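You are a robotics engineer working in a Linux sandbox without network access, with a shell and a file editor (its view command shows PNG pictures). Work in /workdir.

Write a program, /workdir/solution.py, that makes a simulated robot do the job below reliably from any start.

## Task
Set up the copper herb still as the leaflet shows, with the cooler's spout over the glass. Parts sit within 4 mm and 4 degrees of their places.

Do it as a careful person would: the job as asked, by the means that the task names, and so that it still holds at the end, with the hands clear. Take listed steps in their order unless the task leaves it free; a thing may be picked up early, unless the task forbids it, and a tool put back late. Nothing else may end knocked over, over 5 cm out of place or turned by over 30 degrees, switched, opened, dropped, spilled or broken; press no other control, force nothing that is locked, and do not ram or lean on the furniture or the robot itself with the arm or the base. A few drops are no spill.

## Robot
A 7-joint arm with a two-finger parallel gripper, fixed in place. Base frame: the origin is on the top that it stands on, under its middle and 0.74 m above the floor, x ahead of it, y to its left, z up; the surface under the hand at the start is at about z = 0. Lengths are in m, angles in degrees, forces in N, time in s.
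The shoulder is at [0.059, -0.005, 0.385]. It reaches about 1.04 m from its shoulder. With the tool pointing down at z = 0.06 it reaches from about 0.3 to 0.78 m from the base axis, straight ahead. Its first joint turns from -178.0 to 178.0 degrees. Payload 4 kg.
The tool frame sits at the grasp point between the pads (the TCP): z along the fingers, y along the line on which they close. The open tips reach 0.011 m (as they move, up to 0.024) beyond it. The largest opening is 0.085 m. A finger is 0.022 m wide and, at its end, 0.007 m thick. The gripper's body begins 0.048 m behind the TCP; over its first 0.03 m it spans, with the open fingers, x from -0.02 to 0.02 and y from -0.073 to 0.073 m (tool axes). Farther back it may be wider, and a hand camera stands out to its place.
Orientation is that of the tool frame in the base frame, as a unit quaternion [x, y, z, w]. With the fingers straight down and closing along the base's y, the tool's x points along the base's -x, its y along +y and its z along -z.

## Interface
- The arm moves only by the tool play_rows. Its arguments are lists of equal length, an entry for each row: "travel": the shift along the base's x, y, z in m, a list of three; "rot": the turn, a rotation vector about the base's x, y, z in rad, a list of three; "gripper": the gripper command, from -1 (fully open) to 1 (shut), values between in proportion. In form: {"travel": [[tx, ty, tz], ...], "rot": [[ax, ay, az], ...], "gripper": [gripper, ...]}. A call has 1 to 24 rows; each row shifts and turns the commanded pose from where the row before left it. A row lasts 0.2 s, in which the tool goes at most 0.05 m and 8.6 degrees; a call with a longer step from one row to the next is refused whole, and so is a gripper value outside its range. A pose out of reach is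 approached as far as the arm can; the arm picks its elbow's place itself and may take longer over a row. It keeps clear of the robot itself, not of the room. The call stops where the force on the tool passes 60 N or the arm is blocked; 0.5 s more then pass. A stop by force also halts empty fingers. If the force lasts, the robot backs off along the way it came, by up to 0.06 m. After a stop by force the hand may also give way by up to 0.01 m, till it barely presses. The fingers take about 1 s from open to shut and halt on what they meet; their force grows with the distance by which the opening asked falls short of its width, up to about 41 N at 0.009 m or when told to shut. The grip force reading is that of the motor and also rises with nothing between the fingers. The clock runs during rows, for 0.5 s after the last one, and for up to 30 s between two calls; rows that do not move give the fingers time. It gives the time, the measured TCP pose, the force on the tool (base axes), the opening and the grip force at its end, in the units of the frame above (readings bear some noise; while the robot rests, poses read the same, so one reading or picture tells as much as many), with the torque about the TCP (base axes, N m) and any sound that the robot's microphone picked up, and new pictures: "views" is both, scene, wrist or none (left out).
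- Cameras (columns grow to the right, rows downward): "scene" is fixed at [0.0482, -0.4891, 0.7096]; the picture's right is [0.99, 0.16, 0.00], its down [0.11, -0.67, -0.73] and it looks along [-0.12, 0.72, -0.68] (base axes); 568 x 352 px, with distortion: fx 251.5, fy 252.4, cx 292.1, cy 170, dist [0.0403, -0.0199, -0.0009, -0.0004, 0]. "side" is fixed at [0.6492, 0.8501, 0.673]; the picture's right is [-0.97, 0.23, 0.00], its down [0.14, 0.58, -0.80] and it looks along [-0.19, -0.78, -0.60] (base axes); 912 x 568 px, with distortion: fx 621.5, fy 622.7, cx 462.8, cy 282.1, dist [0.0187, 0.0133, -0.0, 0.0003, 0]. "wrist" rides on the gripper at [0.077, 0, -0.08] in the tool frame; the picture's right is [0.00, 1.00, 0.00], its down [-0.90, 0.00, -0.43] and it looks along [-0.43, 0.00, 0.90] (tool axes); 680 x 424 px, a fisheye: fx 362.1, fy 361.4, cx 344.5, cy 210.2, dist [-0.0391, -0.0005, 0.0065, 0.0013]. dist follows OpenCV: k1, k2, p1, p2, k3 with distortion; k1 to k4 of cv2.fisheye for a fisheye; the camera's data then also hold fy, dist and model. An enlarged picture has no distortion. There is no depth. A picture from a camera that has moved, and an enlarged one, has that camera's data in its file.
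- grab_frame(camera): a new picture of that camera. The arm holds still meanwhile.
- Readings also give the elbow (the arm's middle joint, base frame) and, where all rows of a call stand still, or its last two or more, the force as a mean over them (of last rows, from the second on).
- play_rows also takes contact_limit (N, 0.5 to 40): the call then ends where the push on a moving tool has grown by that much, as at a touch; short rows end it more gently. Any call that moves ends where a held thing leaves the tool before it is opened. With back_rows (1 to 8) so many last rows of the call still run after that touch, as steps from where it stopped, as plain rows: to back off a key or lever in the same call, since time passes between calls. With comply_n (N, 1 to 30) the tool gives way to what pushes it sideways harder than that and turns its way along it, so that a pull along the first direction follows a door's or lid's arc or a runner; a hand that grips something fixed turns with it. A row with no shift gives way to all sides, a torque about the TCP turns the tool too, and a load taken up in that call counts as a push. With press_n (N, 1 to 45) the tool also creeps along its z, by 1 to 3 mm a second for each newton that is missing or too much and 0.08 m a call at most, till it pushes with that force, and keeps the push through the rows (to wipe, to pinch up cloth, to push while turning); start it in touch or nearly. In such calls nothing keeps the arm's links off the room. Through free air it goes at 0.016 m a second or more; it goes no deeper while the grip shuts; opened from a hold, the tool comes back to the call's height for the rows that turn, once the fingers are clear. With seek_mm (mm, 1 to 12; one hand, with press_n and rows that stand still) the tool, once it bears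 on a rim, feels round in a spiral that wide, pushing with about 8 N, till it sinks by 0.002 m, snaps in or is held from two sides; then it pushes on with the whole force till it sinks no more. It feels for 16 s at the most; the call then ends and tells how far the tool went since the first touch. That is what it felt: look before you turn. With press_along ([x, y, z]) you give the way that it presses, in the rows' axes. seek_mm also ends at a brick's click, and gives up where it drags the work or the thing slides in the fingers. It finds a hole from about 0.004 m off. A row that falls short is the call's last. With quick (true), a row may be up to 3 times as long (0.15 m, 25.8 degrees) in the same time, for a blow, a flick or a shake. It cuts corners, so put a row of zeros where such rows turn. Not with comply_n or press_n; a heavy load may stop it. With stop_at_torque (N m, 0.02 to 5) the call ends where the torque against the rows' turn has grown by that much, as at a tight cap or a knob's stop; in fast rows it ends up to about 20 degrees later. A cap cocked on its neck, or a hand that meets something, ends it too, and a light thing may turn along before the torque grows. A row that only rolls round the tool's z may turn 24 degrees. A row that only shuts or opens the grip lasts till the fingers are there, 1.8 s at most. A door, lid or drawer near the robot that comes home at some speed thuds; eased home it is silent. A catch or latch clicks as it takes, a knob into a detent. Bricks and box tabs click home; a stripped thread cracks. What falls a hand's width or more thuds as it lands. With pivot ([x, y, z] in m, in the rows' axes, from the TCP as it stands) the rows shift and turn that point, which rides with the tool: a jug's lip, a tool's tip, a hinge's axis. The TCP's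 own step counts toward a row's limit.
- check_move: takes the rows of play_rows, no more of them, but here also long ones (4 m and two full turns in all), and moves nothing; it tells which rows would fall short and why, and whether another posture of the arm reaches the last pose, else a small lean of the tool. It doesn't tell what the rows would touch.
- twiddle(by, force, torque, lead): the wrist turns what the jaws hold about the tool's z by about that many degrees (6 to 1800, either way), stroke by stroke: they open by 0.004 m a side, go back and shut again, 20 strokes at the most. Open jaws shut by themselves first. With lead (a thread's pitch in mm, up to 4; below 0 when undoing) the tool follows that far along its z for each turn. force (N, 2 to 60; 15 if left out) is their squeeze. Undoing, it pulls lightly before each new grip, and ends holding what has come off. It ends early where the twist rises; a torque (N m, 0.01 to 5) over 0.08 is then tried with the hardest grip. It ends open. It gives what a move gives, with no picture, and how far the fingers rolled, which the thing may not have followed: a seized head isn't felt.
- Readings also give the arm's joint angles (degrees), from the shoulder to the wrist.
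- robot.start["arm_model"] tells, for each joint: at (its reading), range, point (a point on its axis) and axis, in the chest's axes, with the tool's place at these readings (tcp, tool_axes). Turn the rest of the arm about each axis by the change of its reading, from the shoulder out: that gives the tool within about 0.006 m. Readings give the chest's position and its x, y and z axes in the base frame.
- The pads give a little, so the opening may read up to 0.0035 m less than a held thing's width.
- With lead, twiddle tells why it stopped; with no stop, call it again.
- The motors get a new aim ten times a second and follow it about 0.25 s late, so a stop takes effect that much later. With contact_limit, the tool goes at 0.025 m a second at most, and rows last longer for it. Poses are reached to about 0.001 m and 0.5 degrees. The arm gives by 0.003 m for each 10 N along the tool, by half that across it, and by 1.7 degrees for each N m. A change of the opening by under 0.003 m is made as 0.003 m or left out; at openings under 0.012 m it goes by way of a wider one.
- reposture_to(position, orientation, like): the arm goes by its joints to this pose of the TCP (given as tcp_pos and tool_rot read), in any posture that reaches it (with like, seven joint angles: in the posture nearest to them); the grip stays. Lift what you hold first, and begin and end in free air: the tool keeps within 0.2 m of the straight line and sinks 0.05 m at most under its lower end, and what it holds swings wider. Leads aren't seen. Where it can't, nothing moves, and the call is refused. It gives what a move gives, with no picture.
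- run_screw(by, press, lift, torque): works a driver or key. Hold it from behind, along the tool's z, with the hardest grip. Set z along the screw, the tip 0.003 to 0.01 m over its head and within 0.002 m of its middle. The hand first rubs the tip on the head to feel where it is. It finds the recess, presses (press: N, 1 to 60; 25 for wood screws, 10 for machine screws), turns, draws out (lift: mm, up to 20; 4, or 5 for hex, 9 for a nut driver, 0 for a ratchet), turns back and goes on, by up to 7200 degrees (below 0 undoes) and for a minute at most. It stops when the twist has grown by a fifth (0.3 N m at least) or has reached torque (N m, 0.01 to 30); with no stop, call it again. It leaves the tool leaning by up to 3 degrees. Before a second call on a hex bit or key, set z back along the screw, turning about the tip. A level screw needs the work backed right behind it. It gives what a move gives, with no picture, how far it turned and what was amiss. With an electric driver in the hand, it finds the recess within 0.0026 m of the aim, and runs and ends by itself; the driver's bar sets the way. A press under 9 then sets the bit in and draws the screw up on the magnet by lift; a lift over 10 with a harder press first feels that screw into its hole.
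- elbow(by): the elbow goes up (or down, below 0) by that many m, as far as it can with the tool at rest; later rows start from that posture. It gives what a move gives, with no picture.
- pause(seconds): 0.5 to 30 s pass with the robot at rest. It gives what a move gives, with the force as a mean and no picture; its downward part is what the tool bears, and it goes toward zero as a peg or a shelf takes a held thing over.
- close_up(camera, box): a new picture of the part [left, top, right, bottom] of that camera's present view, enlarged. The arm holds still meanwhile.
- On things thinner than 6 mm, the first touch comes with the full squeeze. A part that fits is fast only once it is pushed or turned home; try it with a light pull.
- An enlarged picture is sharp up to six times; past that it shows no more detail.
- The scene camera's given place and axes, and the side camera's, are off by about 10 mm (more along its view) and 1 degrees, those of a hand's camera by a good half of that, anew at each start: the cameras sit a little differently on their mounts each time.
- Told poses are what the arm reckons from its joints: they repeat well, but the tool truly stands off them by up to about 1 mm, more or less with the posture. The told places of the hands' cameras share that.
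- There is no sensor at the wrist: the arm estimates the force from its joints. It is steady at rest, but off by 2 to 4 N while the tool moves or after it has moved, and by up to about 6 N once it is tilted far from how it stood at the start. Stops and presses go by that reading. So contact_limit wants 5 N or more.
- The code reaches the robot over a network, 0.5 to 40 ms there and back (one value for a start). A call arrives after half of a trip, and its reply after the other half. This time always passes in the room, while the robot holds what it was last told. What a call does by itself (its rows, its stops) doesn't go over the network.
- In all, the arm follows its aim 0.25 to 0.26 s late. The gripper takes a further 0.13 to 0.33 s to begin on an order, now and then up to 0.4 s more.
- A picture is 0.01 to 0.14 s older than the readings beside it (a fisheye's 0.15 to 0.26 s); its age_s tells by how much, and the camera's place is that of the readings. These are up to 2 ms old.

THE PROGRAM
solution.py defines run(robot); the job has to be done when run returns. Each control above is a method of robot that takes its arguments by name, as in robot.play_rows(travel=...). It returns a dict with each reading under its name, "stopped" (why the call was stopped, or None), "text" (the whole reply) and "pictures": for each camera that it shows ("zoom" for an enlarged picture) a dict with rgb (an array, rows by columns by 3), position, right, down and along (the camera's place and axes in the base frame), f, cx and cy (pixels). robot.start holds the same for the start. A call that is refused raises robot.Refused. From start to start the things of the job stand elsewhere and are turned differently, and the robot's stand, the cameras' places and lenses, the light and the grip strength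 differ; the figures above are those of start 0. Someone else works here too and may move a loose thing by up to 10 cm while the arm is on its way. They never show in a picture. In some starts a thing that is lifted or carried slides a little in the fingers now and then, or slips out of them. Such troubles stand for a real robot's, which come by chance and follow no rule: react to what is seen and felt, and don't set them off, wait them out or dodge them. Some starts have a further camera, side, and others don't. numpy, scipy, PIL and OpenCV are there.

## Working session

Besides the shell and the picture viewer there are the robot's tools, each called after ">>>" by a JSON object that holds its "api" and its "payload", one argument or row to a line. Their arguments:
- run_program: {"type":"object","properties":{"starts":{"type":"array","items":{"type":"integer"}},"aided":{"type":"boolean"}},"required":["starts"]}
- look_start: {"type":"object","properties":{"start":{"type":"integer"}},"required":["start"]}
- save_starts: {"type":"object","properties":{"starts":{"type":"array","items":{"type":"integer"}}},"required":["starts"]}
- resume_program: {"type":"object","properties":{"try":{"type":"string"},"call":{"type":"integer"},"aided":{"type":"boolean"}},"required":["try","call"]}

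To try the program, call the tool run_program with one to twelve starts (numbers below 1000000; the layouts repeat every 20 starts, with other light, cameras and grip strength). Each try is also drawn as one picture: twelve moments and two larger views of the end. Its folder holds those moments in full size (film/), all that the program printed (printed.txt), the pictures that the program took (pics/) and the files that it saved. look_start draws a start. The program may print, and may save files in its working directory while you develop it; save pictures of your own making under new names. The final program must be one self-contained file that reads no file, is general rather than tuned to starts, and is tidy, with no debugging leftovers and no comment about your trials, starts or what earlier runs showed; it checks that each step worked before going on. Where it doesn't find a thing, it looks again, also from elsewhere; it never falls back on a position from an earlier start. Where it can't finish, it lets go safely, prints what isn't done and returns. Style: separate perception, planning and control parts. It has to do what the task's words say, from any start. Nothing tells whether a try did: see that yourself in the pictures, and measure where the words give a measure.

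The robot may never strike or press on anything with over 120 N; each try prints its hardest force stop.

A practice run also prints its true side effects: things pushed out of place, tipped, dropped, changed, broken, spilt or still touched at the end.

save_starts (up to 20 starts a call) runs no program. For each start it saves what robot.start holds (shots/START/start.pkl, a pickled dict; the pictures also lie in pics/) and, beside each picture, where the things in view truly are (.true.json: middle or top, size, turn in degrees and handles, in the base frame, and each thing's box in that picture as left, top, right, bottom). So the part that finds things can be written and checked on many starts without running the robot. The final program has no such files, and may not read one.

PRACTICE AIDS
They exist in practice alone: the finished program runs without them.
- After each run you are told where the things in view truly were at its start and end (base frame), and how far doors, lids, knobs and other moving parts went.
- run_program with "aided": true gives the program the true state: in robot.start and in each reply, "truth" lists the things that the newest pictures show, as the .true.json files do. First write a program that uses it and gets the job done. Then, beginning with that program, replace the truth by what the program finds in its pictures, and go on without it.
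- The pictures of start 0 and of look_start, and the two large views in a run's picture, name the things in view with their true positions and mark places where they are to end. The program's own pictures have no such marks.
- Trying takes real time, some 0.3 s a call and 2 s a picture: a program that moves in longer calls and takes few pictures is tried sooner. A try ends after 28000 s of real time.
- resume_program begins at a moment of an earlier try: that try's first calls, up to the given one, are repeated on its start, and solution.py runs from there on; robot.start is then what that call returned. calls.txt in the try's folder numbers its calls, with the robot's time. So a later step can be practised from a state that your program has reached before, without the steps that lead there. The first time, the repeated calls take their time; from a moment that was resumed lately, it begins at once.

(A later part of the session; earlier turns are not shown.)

```bash
cd /workdir && cat src/10_geometry.py src/20_kit.py
```

```text
import collections
import contextlib
import functools
import itertools
from dataclasses import dataclass

import cv2
import numpy as np
from scipy import ndimage
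from scipy.optimize import least_squares
from scipy.spatial.transform import Rotation

DEBUG = False  # DEV
MM = 1e-3
DEG = np.pi / 180
EX, EY, EZ = np.eye(3)


# ======================================================================================
# Geometry: poses are 4 x 4 matrices, lengths are in metres and angles in radians
# ======================================================================================

def unit(v):
    return v / np.maximum(np.linalg.norm(v, axis=-1, keepdims=True), 1e-12)


def wrap(angle):
    return (angle + np.pi) % (2 * np.pi) - np.pi


def turn(rotvec):
    return cv2.Rodrigues(np.asarray(rotvec, float))[0]


def rotvec_of(matrix):
    return Rotation.from_matrix(matrix).as_rotvec()


def pose_of(position=(0, 0, 0), rotation=np.eye(3)):
    pose = np.eye(4)
    pose[:3, :3], pose[:3, 3] = rotation, position
    return pose


def upright(x, y, z=0.0, yaw=0.0):
    return pose_of((x, y, z), turn(yaw * EZ))


def inverse(pose):
    return pose_of(-pose[:3, :3].T @ pose[:3, 3], pose[:3, :3].T)


def apply(pose, points):
    return np.asarray(points) @ pose[:3, :3].T + pose[:3, 3]


def placed(poses, points):
    """The points as each of a stack of poses places them."""
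    return points @ poses[:, :3, :3].swapaxes(1, 2) + poses[:, None, :3, 3]


def shifted(pose, shift):
    return pose_of(pose[:3, 3] + shift, pose[:3, :3])


def turned(pose, rotvec, pivot):
    rotation = turn(rotvec)
    return pose_of(pivot + rotation @ (pose[:3, 3] - pivot), rotation @ pose[:3, :3])


def yaw_of(pose):
    return np.arctan2(pose[1, 0], pose[0, 0])


def lean_of(pose):
    return np.arccos(np.clip(pose[2, 2], -1, 1))


def heading(angle):
    return np.array([np.cos(angle), np.sin(angle), 0.0])


def gap_between(a, b):
    """Distance and angle between two poses."""
    return np.linalg.norm(a[:3, 3] - b[:3, 3]), np.linalg.norm(rotvec_of(a[:3, :3] @ b[:3, :3].T))


# ======================================================================================
# Shapes: solids that know their inside, their surface and their outline from any eye
# ======================================================================================

def ring_points(radius, z, spacing):
    """Points on a circle about the z axis, and their outward directions."""
    count = max(12, int(2 * np.pi * radius / spacing))
    angle = (np.arange(count) + 0.5) * 2 * np.pi / count
    out = np.column_stack([np.cos(angle), np.sin(angle), np.zeros(count)])
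    return radius * out + z * EZ, out


def line_points(a, b, spacing):
    count = max(1, int(round(np.linalg.norm(b - a) / spacing)))
    return a + np.outer((np.arange(count) + 0.5) / count, b - a)


class Lathe:
    """A solid of revolution. The profile (r, z in mm) runs anticlockwise round its section."""
    CELL = 0.25 * MM

    def __init__(self, profile, at=(0, 0, 0), creases=(), sides=True, clear=False):
        self.profile = np.array(profile, float) * MM
        self.at = np.array(at, float) * MM
        self.creases, self.sides, self.clear = creases, sides, clear
        self.low, (radius, high) = self.profile[:, 1].min(), self.profile.max(axis=0)
        self.centre = self.at + EZ * (self.low + high) / 2
        self.bound = np.hypot(radius, (high - self.low) / 2)
        cells = (self.profile - (0, self.low)) / self.CELL
        self.section = np.zeros((int(cells[:, 1].max()) + 4, int(cells[:, 0].max()) + 3), np.uint8)
        cv2.fillPoly(self.section, [np.round(cells + (0, 1)).astype(np.int32)], 1)
        step = np.roll(self.profile, -1, axis=0) - self.profile
        self.normals = unit(np.column_stack([step[:, 1], -step[:, 0]]))

    def inside(self, points):
        p = points - self.at
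        rows, columns = self.section.shape
        column = np.minimum(np.hypot(p[..., 0], p[..., 1]) / self.CELL + 0.5, columns - 1)
        row = np.clip((p[..., 2] - self.low) / self.CELL + 1.5, 0, rows - 1)
        return self.section[row.astype(int), column.astype(int)] > 0

    def surface(self, spacing):
        rings = []
        for a, b in zip(self.profile, np.roll(self.profile, -1, axis=0)):
            for r, z in np.vstack([a, line_points(a, b, spacing)]):
                rings.append(ring_points(r, z, spacing)[0])
        return np.vstack(rings) + self.at

    def outline(self, eye, spacing):
        """Yields (points, tangents, outward normals) of the edges that an eye might see."""
        eye = eye - self.at
        for i, (r, z) in enumerate(self.profile):
            if r == 0:
                continue
            points, out = ring_points(r, z, spacing)
            before, after = (n[0] * out + n[1] * EZ for n in self.normals[[i - 1, i]])
            front_before, front_after = (np.sum(n * (eye - points), axis=1) > 0 for n in (before, after))
            keep = front_before | front_after if i in self.creases else front_before != front_after
            keep |= self.clear and i in self.creases
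            yield points[keep] + self.at, np.cross(EZ, out[keep]), unit(before + after)[keep]
        if not self.sides:
            return
        bearing, offset = np.arctan2(eye[1], eye[0]), np.hypot(eye[0], eye[1])
        for a, b, n in zip(self.profile, np.roll(self.profile, -1, axis=0), self.normals):
            facing = n[0] * a[0] + n[1] * (a[1] - eye[2])
            if n[0] <= 0 or abs(facing) >= n[0] * offset or np.linalg.norm(b - a) < 2 * MM:
                continue
            for sign in (-1, 1):
                out = heading(bearing + sign * np.arccos(facing / (n[0] * offset)))
                start, end = a[0] * out + a[1] * EZ, b[0] * out + b[1] * EZ
                points = line_points(start, end, spacing)
                ones = np.ones((len(points), 1))
                yield points + self.at, ones * unit(end - start), ones * (n[0] * out + n[1] * EZ)


class Tube:
    """A round bar along a path (mm)."""
    clear = False

    def __init__(self, path, radius):
        self.path, self.radius = np.array(path, float) * MM, radius * MM
        self.centre = (self.path.min(axis=0) + self.path.max(axis=0)) / 2
        self.bound = np.linalg.norm(self.path - self.centre, axis=1).max() + self.radius

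    def inside(self, points):
        hit = np.zeros(points.shape[:-1], bool)
        for a, b in zip(self.path, self.path[1:]):
            share = np.clip((points - a) @ (b - a) / np.sum((b - a) ** 2), 0, 1)
            hit |= np.sum((points - a - share[..., None] * (b - a)) ** 2, axis=-1) < self.radius ** 2
        return hit

    def surface(self, spacing):
        axis = np.vstack([line_points(a, b, spacing) for a, b in zip(self.path, self.path[1:])])
        return np.vstack([axis + self.radius * out for out in np.vstack([np.eye(3), -np.eye(3)])])

    def outline(self, eye, spacing):
        for a, b in zip(self.path, self.path[1:]):
            axis, along = line_points(a, b, spacing), unit(b - a)
            across = (eye - axis) - np.outer((eye - axis) @ along, along)
            sine = np.minimum(self.radius / np.linalg.norm(across, axis=1, keepdims=True), 1)
            keep = np.abs(unit(eye - axis) @ along) < 0.96
            for sign in (-1, 1):
                out = sine * unit(across) + sign * np.sqrt(1 - sine ** 2) * np.cross(along, unit(across))
                yield (axis + self.radius * out)[keep], np.tile(along, (keep.sum(), 1)), out[keep]
        for before, bend, after in zip(self.path, self.path[1:], self.path[2:]):
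            sight = unit(eye - bend)
            first = unit(np.cross(sight, after - before))
            out = ring_points(self.radius, 0, spacing)[1][:, :2] @ np.array([first, np.cross(sight, first)])
            out = out[(out @ (bend - before) > 0) & (out @ (bend - after) > 0)]
            yield bend + self.radius * out, np.cross(sight, out), out


class Block:
    """A box between two corners (mm), turned by yaw (degrees) about an upright axis at a place."""
    clear = False

    def __init__(self, low, high, yaw=0.0, at=(0, 0, 0), edges=True):
        low, high = np.array(low, float) * MM, np.array(high, float) * MM
        self.axes, self.edges = turn(yaw * DEG * EZ), edges
        self.centre, self.half = self.axes @ (low + high) / 2 + np.array(at) * MM, np.abs(high - low) / 2
        self.bound = np.linalg.norm(self.half)

    def inside(self, points):
        return np.all(np.abs((points - self.centre) @ self.axes) < self.half, axis=-1)

    def surface(self, spacing):
        ticks = [np.linspace(-h, h, int(np.ceil(2 * h / spacing)) + 1) for h in self.half]
        grid = np.stack(np.meshgrid(*ticks), axis=-1).reshape(-1, 3)
        return grid[np.any(np.abs(grid) > self.half - 1e-9, axis=1)] @ self.axes.T + self.centre

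    def outline(self, eye, spacing):
        if not self.edges:
            return
        for k, s, t in itertools.product(range(3), (-1, 1), (-1, 1)):
            i, j = (k + 1) % 3, (k + 2) % 3
            first, second, along = s * self.axes[:, i], t * self.axes[:, j], self.axes[:, k]
            middle = self.centre + first * self.half[i] + second * self.half[j]
            if (first @ (eye - middle) > 0) != (second @ (eye - middle) > 0):
                points = line_points(middle - along * self.half[k], middle + along * self.half[k], spacing)
                ones = np.ones((len(points), 1))
                yield points, ones * along, ones * unit(first + second)


def hidden(points, eye, bodies):
    """Which points are hidden from the eye by the bodies, a list of (solids, pose)."""
    blocked = np.zeros(len(points), bool)
    for solids, pose in bodies:
        start, local_eye = apply(inverse(pose), points), apply(inverse(pose), eye)
        ray, length = unit(local_eye - start), np.linalg.norm(local_eye - start, axis=1)
        for solid in solids:
            nearest = np.sum((solid.centre - start) * ray, axis=1)
            chord = solid.bound ** 2 - np.sum((solid.centre - start) ** 2, axis=1) + nearest ** 2
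            half = np.sqrt(np.maximum(chord, 0))
            near, far = np.maximum(nearest - half, 0), np.minimum(nearest + half, length)
            test = np.flatnonzero((chord > 0) & (near < far) & ~blocked)
            if solid.clear or not len(test):
                continue
            steps = np.linspace(0, 1, int(np.clip(solid.bound / (0.7 * MM), 12, 90)))
            depth = near[test, None] + np.outer(far[test] - near[test], steps)
            blocked[test] = solid.inside(start[test, None] + depth[..., None] * ray[test, None]).any(axis=1)
    return blocked


# ======================================================================================
# The kit and the hand (shapes in mm; a part's frame lies under its axis, z up)
# ======================================================================================

COPPER, BRASS, GREEN, IRON = range(4)


@dataclass(eq=False)
class Part:
    name: str
    solids: list
    marks: tuple = ()        # (material, points that show it from most sides), the main material first
    width: float = 0.0       # of the stretches that the pads hold
    holds: tuple = ()        # points between the pads; the first is the usual one
    floor: float = 0.0       # in the usual grips the pads stay above this height
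    round: bool = True       # its turn about z doesn't matter
    tilts: tuple = ()        # at which it comes to rest on a table when it has fallen over (degrees)

    def __post_init__(self):
        self.width, self.floor, self.holds = self.width * MM, self.floor * MM, np.array(self.holds) * MM
        self.skin = np.vstack([solid.surface(4 * MM) for solid in self.solids])
        self.centre = (self.skin.min(axis=0) + self.skin.max(axis=0)) / 2
        self.radius = np.linalg.norm(self.skin - self.centre, axis=1).max()


def rings(*circles, x=0):
    return np.vstack([ring_points(r * MM, z * MM, 10 * MM)[0] for r, z in circles]) + x * MM * EX


def along(path):
    path = np.array(path) * MM
    return np.vstack([line_points(a, b, 5 * MM) for a, b in zip(path, path[1:])])


CRADLE_X, GLASS_X = 135, 202
PIPE_PATH = [(-67.5, 0, 83), (-67.5, 0, 110.8), (-65.4, 0, 116), (-61.6, 0, 120.1), (-57.3, 0, 122.1), (-51.3, 0, 123),
             (53.9, 0, 84.5), (60.4, 0, 80.5), (65.1, 0, 74.5), (67.5, 0, 67.1), (67.5, 0, 34)]
SPOUT_PATH = [(30, 0, 18.8), (63.7, 0, 14.5), (67, 0, 11.7), (67.2, 0, 4.7)]
SPIGOT = [(0, 0), (3, 0), (4.3, 1.8), (4.3, 12), (8.8, 12), (8.8, 16), (0, 16)]

BASE = Part("still base", [
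    Block((-60, -62, 0), (240, 62, 15)),
    Lathe([(24.9, 15), (39.3, 15), (39.3, 19.6), (37.4, 23), (26.7, 23), (24.9, 19.6)], creases=(0, 1, 3, 4)),
    Lathe([(21.3, 15), (26.1, 15), (26.1, 21), (22.8, 21), (21.3, 19.5)], (GLASS_X, 0, 0), creases=(0, 1, 2, 3)),
    Lathe([(0, 15), (22, 15), (22, 19), (6.8, 27), (6.8, 96.4), (33.6, 96.4), (33.6, 100.4), (0, 100.4)],
          (CRADLE_X, 0, 0)),
    *(Block((30.5, -10, 100.4), (33.5, 10, 116), yaw, (CRADLE_X, 0, 0), edges=False)
      for yaw in (-115, -45, 45, 115, 180))],
    [(IRON, along([(-53, -55, 15), (233, -55, 15), (233, 55, 15), (-53, 55, 15), (-53, -55, 15)])[::3]),
     (BRASS, rings((32, 23)))], round=False)
BURNER = Part("spirit burner", [
    Lathe([(0, 0), (22, 0), (24, 2), (24, 22), (22.1, 24), (9, 25), (9, 31), (8.2, 32), (4, 32.6), (4, 39.7), (0, 40)],
          creases=(1, 2, 3, 4, 5))],
    [(BRASS, rings((20, 8), (20, 20), (13, 22)))], width=48, holds=[(0, 0, 16), (0, 0, 11)], floor=11, tilts=(90, 140))
GLASS = Part("glass", [
    Lathe([(0, 0), (19.5, 0), (24, 68), (21.5, 68), (17.8, 8), (0, 8)], creases=(1, 2, 3, 4), clear=True)],
    [(GREEN, rings((10, 20), (14, 38), (16, 54), (8, 64), (18, 66)))], width=48, holds=[(0, 0, 63), (0, 0, 45)], floor=30, tilts=(86, 180))
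STAND = Part("pot stand", [
    Lathe([(40.2, 0), (44.5, 0), (44.5, 12), (40.2, 12)], creases=(0, 1, 2, 3)),
    Lathe([(40, 46), (44.6, 46), (44.6, 58), (41, 58), (40, 57)], creases=(0, 1, 2, 3))],
    [(IRON, rings((42.5, 6), (42.5, 52)))], width=6, holds=[(0, 41.7, 52)], floor=30, tilts=(90,))
POT = Part("pot", [
    Lathe([(0, 0), (38.5, 0), (47.3, 7.3), (55.3, 26.2), (52.6, 47.2), (49.8, 53.1), (28.1, 72), (28.1, 94), (25.5, 94),
           (25.5, 60), (0, 60)], creases=(6, 7, 8))],
    [(COPPER, rings((42, 12), (51, 28), (47, 47), (24, 70), (24, 90)))], width=56, holds=[(0, 0, 84), (0, 0, 89)], floor=73, tilts=(118, 180))
BASKET = Part("herb basket", [
    Lathe([(0, 0), (21.9, 0), (23.8, 1.9), (23.9, 27.8), (28, 27.8), (28, 43), (24.6, 43), (23.6, 41.8), (23.6, 28),
           (0, 28)], creases=(1, 2, 4, 5, 6, 7))],
    [(BRASS, rings((21, 10), (26, 32), (26, 41))), (GREEN, rings((6, 34), (14, 34)))], width=56, holds=[(0, 0, 36)], floor=30, tilts=(81, 180))
DOME = Part("dome", [
    Lathe([(0, 12), (19.5, 12), (19.5, 0), (21.1, 0), (23, 2), (23, 9), (29.1, 9), (39.7, 23.8), (40.8, 33.6), (36.2, 45.6),
           (32, 51.3), (10.5, 66), (10.5, 88), (7.2, 88), (5.2, 86), (5.2, 74), (0, 74)], creases=(2, 4, 6, 11, 12, 13, 14))],
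    [(COPPER, rings((24, 12), (37, 29), (31, 45), (16, 54))), (BRASS, rings((8, 84)))],
    width=21, holds=[(0, 0, 78), (0, 0, 82)], floor=68, tilts=(120,))
CAN = Part("cooler without its spout", [
    Lathe([(0, 0), (29, 0), (29, 75), (27, 75), (27, 3), (0, 3)], creases=(1, 2, 3)),
    Lathe([(0, 86), (10.5, 86), (10.5, 105), (7.2, 105), (5.2, 103), (5.2, 91), (0, 91)], creases=(1, 2, 3, 4))],
    [(COPPER, rings((25, 6), (25, 38), (25, 70))), (BRASS, rings((8, 101)))], tilts=(90,))
COOLER = Part("cooler", [*CAN.solids, Tube(SPOUT_PATH, 2.8)], CAN.marks,
              width=58, holds=[(0, 0, 66), (0, 0, 42)], floor=40, round=False, tilts=(90,))
PIPE = Part("pipe", [
    Tube(PIPE_PATH, 5.8), Lathe(SPIGOT, (-67.5, 0, 67), creases=(4, 5)), Lathe(SPIGOT, (67.5, 0, 18), creases=(4, 5))],
    [(COPPER, along(PIPE_PATH))], width=12, round=False, tilts=(-94, 94),
    holds=[(0, 0, 104.2), (-28, 0, 114.5), (28, 0, 94), (-67.5, 0, 99), (67.5, 0, 52)])
REST = Part("pipe rest", [
    Block((-90, -28, 0), (90, 28, 10)),
    Lathe([(0, 10), (13.5, 10), (13.5, 79), (0, 79)], (-67.5, 0, 0)),
    Lathe([(0, 10), (13.5, 10), (13.5, 30), (0, 30)], (67.5, 0, 0))], round=False)
PEDESTAL = Part("robot's pedestal", [
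    Block((-90, -130, 0), (120, 216, 100)),
    Lathe([(0, 100), (50, 100), (50, 440), (0, 440)], (60, 0, 0)),
    Lathe([(0, 100), (35, 100), (35, 900), (0, 900)], (-60, 170, 0))], [(IRON, None)])


@dataclass
class Seat:
    """A part's place along and above the base, and how deep it sits (mm)."""
    x: float
    z: float
    depth: float
    bearers: tuple = ()  # the parts that it rests on
    covers: tuple = ()   # other parts that can't be put in or taken out under it


# In the order of the leaflet's steps.
SEATS = {BURNER: Seat(0, 15, 8), GLASS: Seat(GLASS_X, 15, 6), STAND: Seat(0, 15, 8, covers=(BURNER,)),
         POT: Seat(0, 66, 7, (STAND,)), BASKET: Seat(0, 132, 28, (POT,)), DOME: Seat(0, 166, 9, (BASKET,)),
         COOLER: Seat(CRADLE_X, 100.4, 16, covers=(GLASS,)), PIPE: Seat(CRADLE_X / 2, 175, 12, (DOME, COOLER))}

SHOULDER = np.array([0.06, 0.0, 0.0])
WIDEST = 85 * MM
DOWN = np.diag([1.0, -1.0, -1.0])


def tip_reach(opening):
    """How far the finger tips stand out beyond the TCP."""
    return np.sqrt((57.15 * MM) ** 2 - (opening / 2 - 5 * MM) ** 2) - 32.3 * MM


def finger_solids(opening):
    half, tip = opening / 2 / MM, tip_reach(opening) / MM
    return [Block((-x, side * (half + near), tip - back), (x, side * (half + far), tip - front))
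            for side in (-1, 1)
            for x, near, far, back, front in ((11.5, 0, 7, 38, 0), (10, 7, 14.5, 45, 6), (19, 3, 20, 62, 43),
                                              (12, 20, 31, 62, 45))]


def linkage_solids(opening):
    """The links from the fingers to the palm, as steps, and the palm's face."""
    half, base = opening / 2 / MM, tip_reach(opening) / MM - 50
    return [Block((-20, -42, -60), (20, 42, -49))] + [
        Block((-20, side * inner, z - 10), (20, side * max(62, half + 31), z))
        for side in (-1, 1) for z in (base - 8, base - 18) for inner in [np.interp(z - 10, (-77, base), (8, half + 3))]]


@functools.lru_cache(maxsize=None)
def hand_solids(opening):
    """Fingers, linkage, palm, wrist and the cameras' housings, in the tool frame."""
    span = max(62, opening / 2 / MM + 31)
    return finger_solids(opening) + linkage_solids(opening) + [
        Block((-20, -span, -95), (20, span, -49)),
        Lathe([(0, -350), (46, -350), (46, -240), (40, -100), (0, -100)]),
        Block((60, -18, -125), (98, 18, -82)),
        Block((30, -47, -166), (79, 47, -134)),
        Block((-56, -18, -121), (-30, 18, -82))]
```

```bash
cd /workdir && cat src/30_views.py src/31_fitting.py
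```

```text
# ======================================================================================
# Perception: pictures and their colours
# ======================================================================================

def ramp(x, low, high):
    return np.clip((x - low) / (high - low), 0, 1)


def disc(radius):
    return cv2.getStructuringElement(cv2.MORPH_ELLIPSE, (2 * radius + 1,) * 2)


def hues_of(rgb):
    """Redness, goldenness and lightness, mixed so that shade changes the first two little."""
    r, g, b = cv2.split(np.log(cv2.GaussianBlur(rgb.astype(np.float32), (0, 0), 0.8) + 10))
    light = (r + g + b) / 3
    return np.dstack([r - g - 0.35 * (g - b), g - b + 0.3 * (light - 5), light])


def roughness_of(light):
    return cv2.GaussianBlur(np.abs(light - cv2.GaussianBlur(light, (0, 0), 2.5)), (0, 0), 3)


@functools.lru_cache(maxsize=500)
def coarse_surface(solid):
    return solid.surface(10 * MM)


class Camera:
    """The hand camera: how it truly sits in the tool frame, and the hues in which it shows wood."""
    PITCH = np.arcsin(0.43)
    NOMINAL = pose_of((0.0768, 0, -0.08), np.column_stack([
        EY, (-np.cos(PITCH), 0, -np.sin(PITCH)), (-np.sin(PITCH), 0, np.cos(PITCH))]))
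    TOLERANCE = np.array([6 * MM] * 3 + [0.6 * DEG] * 3)

    def __init__(self, table_picture):
        self.pose = self.NOMINAL
        hues = hues_of(table_picture)
        smooth = hues[(roughness_of(hues[..., 2]) < 0.03) & (np.abs(hues[..., 0]) < 0.12) & (hues[..., 2] > 4.2)]
        gold = np.percentile(smooth[:, 1], 90)
        for _ in range(5):
            self.wood = np.median(smooth[np.abs(smooth[:, 1] - gold) < 0.06], axis=0)
            gold = self.wood[1]

    def adjust(self, step):
        self.pose = self.pose @ pose_of(step[:3], turn(step[3:]))


class View:
    """A picture of the hand camera, fisheye or enlarged, with the hand as it stood."""

    def __init__(self, picture, camera, tcp, opening):
        self.rgb, self.camera, self.opening = picture["rgb"], camera, opening
        axes = Rotation.from_matrix(np.column_stack([picture[name] for name in ("right", "down", "along")]))
        self.tool = pose_of(tcp, axes.as_matrix() @ Camera.NOMINAL[:3, :3].T)
        self.focal = np.array([picture["f"], picture.get("fy", picture["f"])])
        self.middle = np.array([picture["cx"], picture["cy"]])
        self.bend = np.array(picture["dist"]) if picture.get("model") == "fisheye" else None
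        self.size = np.array(self.rgb.shape[1::-1])
        self.masks = {}

    @property
    def pose(self):
        return self.tool @ self.camera.pose

    @property
    def eye(self):
        return self.pose[:3, 3]

    def project(self, points, pose=None):
        p = apply(inverse(self.pose if pose is None else pose), points)
        if self.bend is None:
            scale = 1 / np.maximum(p[..., 2], 1e-3)
        else:
            radius = np.maximum(np.hypot(p[..., 0], p[..., 1]), 1e-9)
            angle = np.minimum(np.arctan2(radius, p[..., 2]), 1.3)
            scale = angle * np.polyval(np.r_[self.bend[::-1], 1], angle ** 2) / radius
        return p[..., :2] * scale[..., None] * self.focal + self.middle

    def silhouette(self, bodies):
        """Where the bodies, a list of (solids, pose), stand in the picture; hollows count as filled."""
        mask = np.zeros(self.rgb.shape[:2], np.uint8)
        for solids, pose in bodies:
            for solid in solids:
                pixels = self.project(apply(pose, coarse_surface(solid)))
                cv2.fillConvexPoly(mask, cv2.convexHull(np.round(pixels).astype(np.int32)), 1)
        return mask

    @property
    def open_mask(self):
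        """Where the picture shows the world and not the hand or the lens's rim."""
        key = np.round(self.camera.pose / (2 * MM))[:3, 3].tobytes()
        if key not in self.masks:
            mask = 1 - self.silhouette([(finger_solids(self.opening) + linkage_solids(self.opening), self.tool)])
            if self.bend is not None:
                mask &= cv2.circle(np.zeros_like(mask), self.middle.astype(int), int(self.focal[0]), 1, -1)
            self.masks = {key: cv2.erode(mask, disc(4), borderValue=0)}
        return self.masks[key]

    def read(self, image, pixels):
        """An image's values at the pixels; those beyond it read as its border."""
        index = np.clip(np.round(pixels), 0, self.size - 1).astype(int)
        return image[index[..., 1], index[..., 0]]

    def shows(self, points):
        return self.read(self.open_mask, self.project(points)) > 0

    def tones(self):
        """The colours on a scale on which edges in shadow count like edges in the light."""
        return cv2.GaussianBlur(np.log(self.rgb.astype(np.float32) + 30), (0, 0), 0.7)

    @property
    def hues(self):
        return hues_of(self.rgb) - self.camera.wood

    def materials(self):
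        """How much each pixel looks like copper, brass, green and iron."""
        red, gold, light = cv2.split(self.hues)
        yellow = gold - 0.3 * light
        copper = ramp(red + 0.06 * np.minimum(light, 0), 0.09, 0.2)
        green = ramp(-red - 0.35 * np.maximum(yellow, 0) + 0.25 * np.minimum(yellow, 0), 0.0, 0.09)
        green *= ramp(-red, 0.04, 0.1) * ramp(red, -0.72, -0.58)
        brass = ramp(gold, 0.15, 0.35) * (1 - copper) * (1 - green)
        iron = ramp(-gold, 0.27, 0.4) * ramp(-light, 0.0, 0.35) * (1 - copper)
        return np.dstack([copper, brass, green, iron])

    def bare(self):
        """Where the picture shows the bare table."""
        red, gold, light = cv2.split(self.hues)
        wood = (red > -0.08) & (red < 0.08 + 0.05 * ramp(-light, 0, 0.5)) & (np.abs(gold - 0.025) < 0.125)
        wood &= (light > -1.2) & (roughness_of(light) < 0.035)
        return cv2.morphologyEx(wood.astype(np.uint8), cv2.MORPH_OPEN, disc(3))


# ======================================================================================
# Perception: laying a body's outline on the edges in the pictures
# ======================================================================================

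class Outline:
    """The visible outline of a body in a view, and the picture's edges to either side of it."""
    STEP = 0.5

    def __init__(self, view, part, pose, reach, others=()):
        self.view, self.material, solids = view, part.marks[0][0], part.solids
        eye = apply(inverse(pose), view.eye)
        spacing = max(2 * MM, 3 * np.linalg.norm(eye) / view.focal[0])
        pieces = [piece for solid in solids for piece in solid.outline(eye, spacing)]
        points, tangents, normals = (np.vstack(column) @ pose[:3, :3].T for column in zip(*pieces))
        points += pose[:3, 3]
        keep = view.shows(points)
        keep[keep] = ~hidden((points + 0.6 * MM * normals)[keep], view.eye, [(solids, pose), *others])
        self.points = points[keep]
        self.pixels = view.project(self.points)
        slope = np.stack([view.project(self.points + 1e-5 * axis) - self.pixels for axis in np.eye(3)], -1) / 1e-5
        self.along = unit(np.einsum("nij,nj->ni", slope, tangents[keep]))
        self.across = self.along[:, ::-1] * (1, -1)
        self.across[np.einsum("ni,nij,nj->n", self.across, slope, normals[keep]) < 0] *= -1
        self.gain = np.einsum("ni,nij->nj", self.across, slope)
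        self.scale = np.linalg.norm(self.gain, axis=1)
        if len(self.points):
            self.scan(reach)

    def across_edges(self, image, slide=0.0):
        at = (self.pixels + slide * self.along)[:, None] + self.offsets[:, None] * self.across[:, None]
        return cv2.remap(image, at.astype(np.float32), None, cv2.INTER_CUBIC, borderMode=cv2.BORDER_REPLICATE)

    def scan(self, reach):
        half = int(np.ceil((reach * self.scale.max() + 3) / self.STEP))
        self.offsets = np.arange(-half, half + 1) * self.STEP
        colour = np.mean([self.across_edges(self.view.tones, slide) for slide in (-2.4, -1.2, 0, 1.2, 2.4)], axis=0)
        self.contrast = np.linalg.norm(ndimage.gaussian_filter1d(colour, 1.2, axis=1, order=1), axis=2) / self.STEP
        ridge = np.maximum(self.contrast - 0.8 * ndimage.uniform_filter1d(self.contrast, 17, axis=1), 0)
        self.strength = ridge / (ridge + 0.025)

    def fading(self):
        """How much the part's material gives out at each offset, going outward."""
        spread = 2 * MM * np.median(self.scale) / self.STEP
        material = self.across_edges(self.view.materials)[..., self.material]
        return -2.5 * spread * ndimage.gaussian_filter1d(material, spread, axis=1, order=1, mode="nearest")

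    def rates(self, twists, pivot):
        """Pixels by which each point crosses its edge for each twist (shift, turn about the pivot)."""
        return np.hstack([self.gain, np.cross(self.points - pivot, self.gain)]) @ twists.T

    def camera_rates(self):
        return self.rates(-Camera.TOLERANCE[:, None] * np.kron(np.eye(2), self.view.pose[:3, :3].T), self.view.eye)

    def votes(self, shifts, slack):
        """Summed edge strength for each column of pixel shifts, allowing some slack (m)."""
        width = 2 * int(slack * np.median(self.scale) / self.STEP) + 1
        blurred = ndimage.uniform_filter1d(ndimage.maximum_filter1d(self.strength, width, axis=1), width, axis=1)
        index = np.clip(np.round((shifts - self.offsets[0]) / self.STEP), 0, len(self.offsets) - 1)
        return np.take_along_axis(blurred + 0.3 * self.fading, index.astype(int), axis=1).sum(axis=0)

    def nearest_edges(self, expected, slack):
        """For each point the offset and the merit of the likeliest edge near the expected offset."""
        left, mid, right = self.contrast[:, :-2], self.contrast[:, 1:-1], self.contrast[:, 2:]
        spread = np.maximum(slack * self.scale, 0.8)[:, None]
        closeness = np.exp(-0.5 * ((self.offsets[1:-1] - expected[:, None]) / spread) ** 2)
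        merit = ((mid >= left) & (mid > right)) * self.strength[:, 1:-1] * closeness
        rows, best = np.arange(len(merit)), merit.argmax(axis=1)
        a, b, c = left[rows, best], mid[rows, best], right[rows, best]
        offset = self.offsets[best + 1] + self.STEP * np.clip(0.5 * (c - a) / np.maximum(2 * b - a - c, 1e-9), -1, 1)
        return offset, merit[rows, best]

    def support(self, expected, slack):
        """How much better each point finds an edge at the expected offset than beside it."""
        spread = np.maximum(slack * self.scale, 0.8)
        beside = [self.nearest_edges(expected + steps * spread, slack)[1] for steps in (-5, -3, 3, 5)]
        return self.nearest_edges(expected, slack)[1] - np.median(beside, axis=0)


def outlines_of(views, part, pose, reach, others=()):
    outlines = [Outline(view, part, pose, reach, others) for view in views]
    return [outline for outline in outlines if len(outline.points) > 12]


def best_guess(outlines, rates, spread):
    """The step, in standard deviations, that gathers most votes; spread (m) is how far one moves the body."""
    random, count = np.random.default_rng(0), sum(len(outline.points) for outline in outlines)
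    freedoms = rates[0].shape[1]
    steps = random.uniform(-2.5, 2.5, (1500, freedoms)) if freedoms <= 3 else random.normal(0, 1.2, (1500, freedoms))
    for width in np.geomspace(0.35, 0.06, 4) if freedoms <= 3 else np.geomspace(0.6, 0.06, 10):
        slack = max(0.6 * width * spread, 0.3 * MM)
        votes = sum(outline.votes(rate @ steps.T, slack) for outline, rate in zip(outlines, rates)) / count
        leaders = steps[np.argsort(0.002 * np.sum(steps ** 2, axis=1) - votes)[:25]]
        steps = np.clip(np.repeat(leaders, 24, axis=0) + random.normal(0, width, (600, freedoms)), -3, 3)
    return leaders[0]


def solve_edges(outlines, rates, slack, step, expected):
    """Improves a step, in standard deviations from the expected one; all edges may lie a little in or out."""
    scale = np.concatenate([outline.scale for outline in outlines])
    matrix, noise = np.column_stack([np.vstack(rates), 0.2 * MM * scale]), np.hypot(0.7, 0.4 * MM * scale)
    trust = min(1, 60 * len(outlines) / len(scale)) / noise ** 2
    for shrink in (1.6, 1.3, 1.0, 1.0, 1.0):
        found = [outline.nearest_edges(rate @ step, slack * shrink) for outline, rate in zip(outlines, rates)]
        offset, merit = (np.concatenate(column) for column in zip(*found))
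        weighted = matrix * (merit * trust)[:, None]
        step = np.linalg.solve(weighted.T @ matrix + np.eye(len(step) + 1), weighted.T @ offset + np.r_[expected, 0])[:-1]
    return step


def freedom(shift, spin=(0, 0, 0), axes=np.eye(3)):
    """Twists of one standard deviation each, from shifts (mm) and turns (degrees) along the axes."""
    sizes = np.r_[np.multiply(shift, MM), np.multiply(spin, DEG)]
    return (sizes[:, None] * np.kron(np.eye(2), axes.T))[sizes > 0]


def sliding(shift, spin=3.0):
    """The freedom of a thing on a level surface."""
    return freedom((shift, shift, 0), (0, 0, spin))


def tumbling(shift, spin):
    return freedom([shift] * 3, [spin] * 3)


def twisted(pose, twist, pivot):
    return shifted(turned(pose, twist[3:], pivot), twist[:3])


@dataclass(eq=False)
class Sighting:
    """A fitted pose, how well edges and colours bear it out (0 to 1), and on how many points."""
    pose: np.ndarray
    edges: float = 0.0
    colour: float = 0.0
    points: int = 0

    @property
    def weight(self):
        return self.edges * self.points

    @property
    def sure(self):
        return self.edges > 0.15 and self.colour > 0.1 and self.points > 50


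def colour_match(views, part, pose, others=()):
    """How far the part's marks show its main material."""
    material, marks = part.marks[0]
    marks, values = apply(pose, marks), []
    for view in views:
        seen = marks[view.shows(marks)]
        values += list(view.read(view.materials, view.project(seen[~hidden(seen, view.eye, others)]))[:, material])
    return float(np.mean(values)) if values else 0.0


def fit(views, part, pose, twists, others=(), pivot=None):
    """The pose near a given one, within the freedom of the twists, that suits the pictures best."""
    pivot = apply(pose, part.centre) if pivot is None else pivot
    arms = apply(pose, part.skin[::7]) - pivot
    spread = np.linalg.norm(twists[:, None, :3] + np.cross(twists[:, None, 3:], arms), axis=2).mean(axis=1).max()
    total = np.zeros(len(twists))
    for reach, slack in ((3.5 * spread, 1.0 * MM), (3 * MM, 0.7 * MM), (3.5 * MM, 0.5 * MM)):
        outlines = outlines_of(views, part, twisted(pose, total @ twists, pivot), reach, others)
        if not outlines:
            return Sighting(pose)
        rates = [outline.rates(twists, pivot + total @ twists[:, :3]) for outline in outlines]
        step = 0 * total if total.any() else best_guess(outlines, rates, spread)
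        step = solve_edges(outlines, rates, slack, step, -total)
        total = total + step
    pose = twisted(pose, total @ twists, pivot)
    support = np.concatenate([outline.support(rate @ step, slack) for outline, rate in zip(outlines, rates)])
    return Sighting(pose, support.mean(), colour_match(views, part, pose, others), len(support))


def calibrate(views, camera, base):
    """Adjusts the camera's seat till all views see the base at one place, which is returned."""
    twists = sliding(8, 1.5)
    for reach in np.array([30, 30, 8, 5, 3, 2]) * MM:
        outlines = [outline for outline in outlines_of(views, BASE, base, reach) if len(outline.points) > 120]
        if not outlines:
            break
        pivot, step = apply(base, BASE.centre), np.zeros(9)
        own = [outline.rates(twists, pivot) for outline in outlines]
        rates = [np.hstack([outline.camera_rates(), rate]) for outline, rate in zip(outlines, own)]
        if reach > 10 * MM:
            seen = np.concatenate([rate @ best_guess([outline], [rate], 8 * MM) for outline, rate in zip(outlines, own)])
            matrix, scale = np.vstack(rates), np.concatenate([outline.scale for outline in outlines]) * MM
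            step = least_squares(lambda x: np.r_[(matrix @ x - seen) / scale, 2 * x], step, loss="soft_l1").x
        else:
            step = solve_edges(outlines, rates, reach / 4, step, step)
        camera.adjust(step[:6] * Camera.TOLERANCE)
        base = twisted(base, step[6:] @ twists, pivot)
    return base
```

```bash
cd /workdir && cat src/32_maps.py
```

```text
# ======================================================================================
# Perception: maps of the table from several pictures
# ======================================================================================

TALLEST = 0.28  # of what may stand on the table
WALL = 1.0      # the height that the room beyond the table is given


class Grid:
    """Square cells over the table; rows run along x and columns along y."""
    CELL, CORNER, SHAPE = 5 * MM, np.array([-0.4, -1.15]), (320, 460)

    @classmethod
    def cells(cls, points):
        index = np.clip((points[..., :2] - cls.CORNER) / cls.CELL + 0.5, 0, np.array(cls.SHAPE) - 1).astype(int)
        return index[..., 0], index[..., 1]

    @classmethod
    @functools.lru_cache(maxsize=None)
    def centres(cls, merge=1):
        ticks = [(np.arange(count // merge) + 0.5) * merge - 0.5 for count in cls.SHAPE]
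        flat = np.stack(np.meshgrid(*ticks, indexing="ij"), axis=-1) * cls.CELL + cls.CORNER
        return np.dstack([flat, np.zeros(flat.shape[:2])])

    @classmethod
    def laid_flat(cls, view, image, z):
        """An image of a view as it falls on the level plane at a height."""
        pixels = cv2.resize(view.project(cls.centres(4) + z * EZ).astype(np.float32), cls.SHAPE[::-1])
        return cv2.remap(image, pixels, None, cv2.INTER_LINEAR)

    @classmethod
    def heights(cls, bodies):
        """How high the bodies, a list of (part, pose), stand over each cell."""
        heights = np.zeros(cls.SHAPE, np.float32)
        for part, pose in bodies:
            points = apply(pose, part.skin)
            np.maximum.at(heights, cls.cells(points), points[:, 2])
        return heights


def table_top(views):
    """The cells of the table that the robot stands on, as far as the views show it."""
    wood = sum(Grid.laid_flat(view, view.bare & view.open_mask, 0) for view in views) > 0
    wood = cv2.morphologyEx(wood.astype(np.uint8), cv2.MORPH_CLOSE, disc(3))
    wood = cv2.morphologyEx(wood, cv2.MORPH_OPEN, disc(4))
    _, labels, stats, _ = cv2.connectedComponentsWithStats(wood)
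    near = np.linalg.norm(Grid.centres() - SHOULDER, axis=2) < 0.55
    stretches = [label for label in np.unique(labels[near]) if label and stats[label, cv2.CC_STAT_AREA] > 400]
    corners = np.vstack([np.argwhere(np.isin(labels, stretches)), Grid.cells(SHOULDER)])
    return cv2.fillConvexPoly(np.zeros_like(wood), cv2.convexHull(corners[:, ::-1].astype(np.int32)), 1)


class Clutter:
    """Where things other than the kit may stand: in the room through which no view has seen the table."""
    LEVELS = np.arange(0, TALLEST, 0.02)

    def __init__(self):
        self.clear = np.zeros((len(self.LEVELS), *Grid.SHAPE), np.uint8)
        self.hues = np.full((*Grid.SHAPE, 3), -1, np.float32)
        self.near_kit = np.zeros(Grid.SHAPE, bool)

    def add(self, views, bodies):
        """Takes in views, with the known bodies as they stood then."""
        self.near_kit |= cv2.dilate(Grid.heights(bodies), disc(9)) > 0
        for view in views:
            telling = cv2.morphologyEx(np.uint8(view.materials.max(axis=2) > 0.15), cv2.MORPH_OPEN, disc(1))
            known = cv2.dilate(view.silhouette([(part.solids, pose) for part, pose in bodies]) & telling, disc(11))
            clear = (cv2.erode(view.bare, disc(1)) | known) & view.open_mask
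            self.clear |= np.array([Grid.laid_flat(view, clear, z) for z in self.LEVELS])
            hues = Grid.laid_flat(view, cv2.GaussianBlur(view.hues, (0, 0), 2), 0.01)
            np.maximum(self.hues, hues, out=self.hues, where=Grid.laid_flat(view, view.open_mask, 0.01)[..., None] > 0)

    def faint_things(self):
        """The feet of clear things: compact patches of the table that look a little greyer from all sides."""
        gold = np.uint8(255 * ramp(self.hues[..., 1], -0.3, 0.2))
        greyer = (cv2.medianBlur(gold, 41) > gold + 20.0) & (self.hues[..., 1] > -0.2) & (self.hues[..., 2] < 0.25)
        patches = cv2.morphologyEx(np.uint8(greyer), cv2.MORPH_OPEN, disc(4))
        _, labels, stats, _ = cv2.connectedComponentsWithStats(patches)
        return np.isin(labels, np.flatnonzero(stats[:, cv2.CC_STAT_AREA] < 500)) & ~self.near_kit

    def heights(self, top):
        heights = np.float32(0.16) * cv2.dilate(np.uint8(self.faint_things()), disc(10))
        off_robot = cv2.dilate(Grid.heights([(PEDESTAL, np.eye(4))]), disc(4)) == 0
        filled = np.ones(Grid.SHAPE, np.uint8)
        for z, clear in zip(self.LEVELS, self.clear):
            filled = cv2.morphologyEx(cv2.dilate(filled, disc(1)) * (off_robot & (clear == 0)), cv2.MORPH_OPEN, disc(2))
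            if z > 0.03:
                heights = np.maximum(heights, np.float32(min(1.3 * z + 0.02, TALLEST)) * filled)
        return np.where(cv2.dilate(top, disc(10)), heights, np.float32(WALL))


class Evidence:
    """For each small cube over the table, the share of the views that show each of a part's materials at it."""
    LAYER = 10 * MM

    def __init__(self, part, views, bodies, layers):
        """What known bodies of the part's material cover in a view counts as not seen."""
        self.part, materials = part, [material for material, _ in part.marks]
        ignored = [(other.solids, pose) for other, pose in bodies if materials[0] in dict(other.marks)]
        masks = [np.float32(view.open_mask > cv2.dilate(view.silhouette(ignored), disc(2))) for view in views]
        images = [view.materials * mask[..., None] for view, mask in zip(views, masks)]
        self.shares = np.zeros((len(materials), layers, *Grid.SHAPE), np.float32)
        for layer in range(layers):
            seen, shown = (sum(Grid.laid_flat(*pair, (layer + 0.5) * self.LAYER) for pair in zip(views, stack))
                           for stack in (masks, images))
            self.shares[:, layer] = shown.transpose(2, 0, 1)[materials] / np.maximum(seen, 1.5)

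    def probes(self, attitude):
        """(material, weight, points) by which a pose is rated: its colours show, and stop short round it."""
        marks = [points for _, points in self.part.marks]
        halo = apply(inverse(attitude), halo_of(apply(attitude, marks[0])))
        return [(0, -1, halo), *zip(range(2), (1, 0.4), marks)]

    def index(self, points):
        row, column = np.moveaxis(np.round(points[..., :2] / Grid.CELL).astype(int), -1, 0)
        return (np.maximum(points[..., 2] / self.LAYER, 0).astype(int) * Grid.SHAPE[0] + row) * Grid.SHAPE[1] + column

    def likely_poses(self, attitudes, floors, count, angle=25 * DEG):
        """The best poses; floors tells how high over each cell the part may lie (below 0: not)."""
        near = cv2.dilate(np.uint8(self.shares[0].max(axis=0) > 0.3), disc(10)) > 0
        levels = np.arange(self.shares.shape[1] - 9) * self.LAYER
        cubes, found, best = np.flatnonzero(near & (levels[:, None, None] <= floors)), [], []
        layer, cell = np.divmod(cubes, near.size)
        origins = Grid.centres().reshape(-1, 3)[cell] + np.outer(levels[layer], EZ)
        for attitude in attitudes if len(cubes) else ():
            score = sum(weight * self.shares[k].take(cubes[:, None] + self.index(apply(attitude, points)),
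                                                     mode="clip").mean(axis=1)
                        for k, weight, points in self.probes(attitude))
            found += [(score[k], attitude, k) for k in np.argsort(-score)[:max(4000 // len(attitudes), 20)]]
        for score, attitude, k in sorted(found, key=lambda entry: -entry[0]):
            if len(best) == count or score < 0.1:
                break
            pose = shifted(attitude, origins[k])
            if not any(alike(self.part, pose, other, 25 * MM, angle) for other in best):
                best.append(pose)
        return best

    def rate(self, poses):
        """The scores of a stack of poses of about one attitude."""
        return sum(weight * self.shares[k].take(self.index(placed(poses, points) - Grid.centres()[0, 0]), mode="clip")
                   .mean(axis=1) for k, weight, points in self.probes(poses[0]))

    def climb(self, pose):
        """The best pose that is reached from a given one by small steps of any kind."""
        random, poses, pivot = np.random.default_rng(0), pose[None], self.part.centre
        for size in np.linspace(1, 0.2, 12):
            steps = np.tile(np.eye(4), (300, 1, 1))
            steps[1:, :3, :3] = Rotation.from_rotvec(random.normal(0, size * 8 * DEG, (299, 3))).as_matrix()
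            steps[1:, :3, 3] = random.normal(0, size * 4 * MM, (299, 3)) + pivot - steps[1:, :3, :3] @ pivot
            poses = np.resize(poses, steps.shape) @ steps
            poses = poses[np.argsort(-self.rate(poses))[:10]]
        return poses[0]


def halo_of(points):
    """Points a little outside the widest outline of a cloud, seen from above."""
    corners = points[cv2.convexHull(np.float32(points[:, :2]), returnPoints=False)[:, 0]]
    rim = np.vstack([line_points(a, b, 12 * MM) for a, b in zip(corners, np.roll(corners, -1, axis=0))])
    return rim + 12 * MM * np.cross(unit(np.roll(rim, -1, axis=0) - np.roll(rim, 1, axis=0)), EZ)


def alike(part, a, b, distance, angle):
    """Whether two poses of a part are the same to within a distance and an angle."""
    apart = np.linalg.norm(apply(a, part.centre) - apply(b, part.centre))
    return apart < distance and (lean_of(inverse(a) @ b) if part.round else gap_between(a, b)[1]) < angle


def on_its_feet(pose):
    return lean_of(pose) < 1 * DEG and abs(pose[2, 3]) < 3 * MM


def has_fallen(pose):
    return lean_of(pose) > 40 * DEG


def standing(part):
    """The attitudes in which a part stands upright on the table, or the pipe on its rest."""
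    return [upright(0, 0, 0, yaw) for yaw in np.arange(0, 1 if part.round else 360, 6) * DEG]


def laid(part, tilt, yaw):
    """A part's attitude at a tilt, with its middle over the origin and its lowest point on the table."""
    rotation = turn(yaw * EZ) @ turn(tilt * (EY if part.round else EX))
    return pose_of(-(rotation @ part.centre) * (1, 1, 0) - (part.skin @ rotation[2]).min() * EZ, rotation)


def lying(part, tilts, step):
    """The attitudes of a part at these tilts, about a step apart (degrees)."""
    return [laid(part, tilt, yaw) for tilt in np.radians(tilts)
            for yaw in np.arange(0, 360, step / max(abs(np.sin(tilt)), 1e-3) if part.round else step) * DEG]


def with_spout(views, pose, others):
    """The cooler's pose, turned about its axis till the spout lies on copper."""
    turns = [pose @ upright(0, 0, 0, yaw) for yaw in np.arange(0, 360, 3) * DEG]
    points = np.array([apply(turned_pose, along(SPOUT_PATH)[1:]) for turned_pose in turns])
    shown, seen = np.zeros((2, len(turns)))
    for view in views:
        pixels = view.project(points)
        free = view.read(view.open_mask > cv2.dilate(view.silhouette([(CAN.solids, pose)]), disc(2)), pixels)
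        free &= ~hidden(points.reshape(-1, 3), view.eye, others).reshape(free.shape)
        shown += np.sum(view.read(view.materials[..., COPPER], pixels) * free, axis=1)
        seen += free.sum(axis=1)
    share = ndimage.uniform_filter1d(shown / (seen + 3), 3, mode="wrap")
    return turns[share.argmax()]


def tumbled_fit(views, part, pose, others, size):
    """A fit with all freedom, of about a size (mm); a pose that is all but upright is made so."""
    for share in (size, 0.4 * size):
        seen = fit(views, part, pose, tumbling(share, 2 * share), others)
        pose = seen.pose
    if apply(pose, part.skin)[:, 2].min() < -5 * MM or part is STAND and lean_of(pose) > 135 * DEG:
        return Sighting(pose)
    if lean_of(pose) < 2 * DEG:
        centre = apply(pose, part.centre)
        seen.pose = turned(pose, np.cross(pose[:3, 2], EZ), centre)
    return seen


def candidates(part, views, floors, bodies, hints=None):
    """Sightings of a part apart from the known bodies, the likeliest first.

    The part stands on the table, unless there are hints: poses from which it may have fallen.
    """
    shape = CAN if part is COOLER else part
    others = [(other.solids, pose) for other, pose in bodies]
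    evidence, table = Evidence(shape, views, bodies, 34 if hints else 14), np.minimum(floors, 0)

    def merit(seen):
        upright_bonus = 1.1 if lean_of(seen.pose) < 2 * DEG else 1
        return upright_bonus * seen.edges * np.sqrt(max(evidence.rate(seen.pose[None])[0], 0.01))

    poses = evidence.likely_poses(standing(shape), table, 4)
    if hints:
        poses += hints + evidence.likely_poses(lying(shape, shape.tilts, 12 if shape.round else 6), table, 60, 10 * DEG)
    found = sorted((fit(views, shape, pose, sliding(5, 4), others) for pose in poses), key=merit, reverse=True)
    if hints and found[0].edges < 0.27:
        attitudes = lying(shape, np.arange(0, 181, 30), 30) if shape.round else lying(shape, range(-150, 151, 30), 10)
        poses = hints + [seen.pose for seen in found[:3]] + evidence.likely_poses(attitudes, floors, 30)
        found += [tumbled_fit(views, shape, pose if shape.round else evidence.climb(pose), others, 3) for pose in poses]
        found.sort(key=merit, reverse=True)
    DEBUG and print('     ', part.name, len(found), [(round(float(merit(seen)), 2), round(float(seen.edges), 2), round(seen.colour, 2), round(lean_of(seen.pose) / DEG)) for seen in found[:5]])  # DEV
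    for k, seen in enumerate(found):
        repeated = any(alike(shape, seen.pose, other.pose, 6 * MM, 12 * DEG) for other in found[:k])
        if seen.edges > 0.08 and seen.colour > 0.25 and not repeated:
            if part is COOLER:
                pose = with_spout(views, seen.pose, others)
                seen = fit(views, part, pose, freedom((0.5, 0.5, 0), (0, 0, 2), pose[:3, :3]), others, pose[:3, 3])
            yield seen


def in_hand(view, part, pose, others, clarity):
    """A held part, which may have slid or swung since it was seen at this pose with this weight."""
    axes, pinch = view.tool[:3, :3], apply(view.tool, (tip_reach(part.width) - 12 * MM) * EZ)
    fall = unit(axes[:, 1] * axes[2, 1] - EZ)
    twists = np.vstack([freedom((1.5, 0.3, 1), (2, 2.2, 1), axes), freedom((0, 0, 0), (0, 0, 4), pose[:3, :3]),
                        np.r_[4 * MM * fall, 0, 0, 0]])
    kept, seen = (fit([view], part, pose, share * twists, others, pinch) for share in (0.1, 1))
    DEBUG and log('   hand kept %.0f free %.0f clarity %.0f' % (kept.weight, seen.weight, clarity), (apply(seen.pose, part.centre) - apply(pose, part.centre)) / MM, rotvec_of(seen.pose[:3, :3] @ pose[:3, :3].T) / DEG)  # DEV
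    if kept.weight > 0.9 * seen.weight:
        seen = kept
    else:
        seen = max(seen, fit([view], part, seen.pose, twists, others, pinch), key=lambda s: s.weight)
    if seen.weight < 0.85 * clarity:
        starts = [shifted(pose, drop * MM * fall) @ upright(0, 0, 0, yaw * DEG)
                  for drop in (6, 12) for yaw in ((0,) if part.round else (-10, 0, 10))]
        swung = [turned(pose, swing * DEG * axes[:, 1], pinch) for swing in range(-64, 65, 8)]
        starts += [start for start in swung if apply(start, part.centre)[2] < apply(pose, part.centre)[2] - 1 * MM]
        other = max((fit([view], part, start, twists, others, pinch) for start in starts), key=lambda s: s.weight)
        seen = other if other.sure and other.weight > 1.3 * seen.weight else seen
    return seen


def misplaced(views, parts, scene):
    """Yields those of the still's parts that the views show to be off their places."""
    vouched = set()
    for part in reversed(parts):
        pose = scene.poses[part]
        seen = fit(views, part, pose, tumbling(1.5, 1.5), scene.screens(part))
        report('review', part, seen, inverse(pose) @ seen.pose)  # DEV
        if part in vouched or seen.sure and alike(part, seen.pose, pose, 3 * MM, 3 * DEG):
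            vouched.update(SEATS[part].bearers if part in SEATS else ())
        elif seen.points > 150:
            yield part


class Scene:
    """What is known of the table: its extent, where the parts are and how high other things stand."""

    def __init__(self):
        self.poses, self.lost = {PEDESTAL: np.eye(4)}, {}
        self.top, self.clutter = np.zeros(Grid.SHAPE, np.uint8), Clutter()
        self.clutter_heights = np.full(Grid.SHAPE, TALLEST, np.float32)

    @property
    def missing(self):
        return [part for part in (BASE, POT, DOME, COOLER, PIPE, STAND, BASKET, BURNER, GLASS) if part not in self.poses]

    def bodies(self, apart=None):
        return [(part, pose) for part, pose in self.poses.items() if part is not apart]

    def screens(self, apart=None):
        return [(part.solids, pose) for part, pose in self.bodies(apart)]

    def map_clutter(self, views):
        self.clutter.add(views, self.bodies())
        self.clutter_heights = self.clutter.heights(self.top)

    def floors(self):
        """How high over each cell a part may have come to rest; below 0 off the table."""
        return np.where(self.top, cv2.dilate(Grid.heights(self.bodies()), disc(6)), -1)

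    def place(self, part, pose):
        self.poses[part] = pose
        if part is PIPE and on_its_feet(pose):
            self.poses[REST] = pose

    def lose(self, part):
        if part in self.poses:
            self.lost[part] = self.poses.pop(part)

    def drawn_seat(self, part):
        """Where a part belongs, going by the base alone."""
        return self.poses[BASE] @ upright(SEATS[part].x * MM, 0, SEATS[part].z * MM)

    def seat(self, part):
        """Where a part belongs, going by the parts that it rests on."""
        if not SEATS[part].bearers:
            return self.drawn_seat(part)
        centres = np.array([self.poses[bearer][:2, 3] for bearer in SEATS[part].bearers])
        return upright(*centres.mean(axis=0), SEATS[part].z * MM, np.arctan2(*(centres[-1] - centres[0])[::-1]))

    def in_place(self, part):
        return (part in self.poses and all(map(self.in_place, SEATS[part].bearers))
                and alike(part, self.poses[part], self.seat(part), 3 * MM, 3 * DEG))

    def on_top_of(self, part):
        """The parts that sit on or over a part's seat, the uppermost first."""
        under = {part}
        for other, seat in SEATS.items():
            if under & {*seat.bearers, *seat.covers}:
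                under.add(other)
        return [other for other in reversed(SEATS) if other in under - {part} and other in self.poses
                and alike(other, self.poses[other], self.drawn_seat(other), 25 * MM, 45 * DEG)]
```

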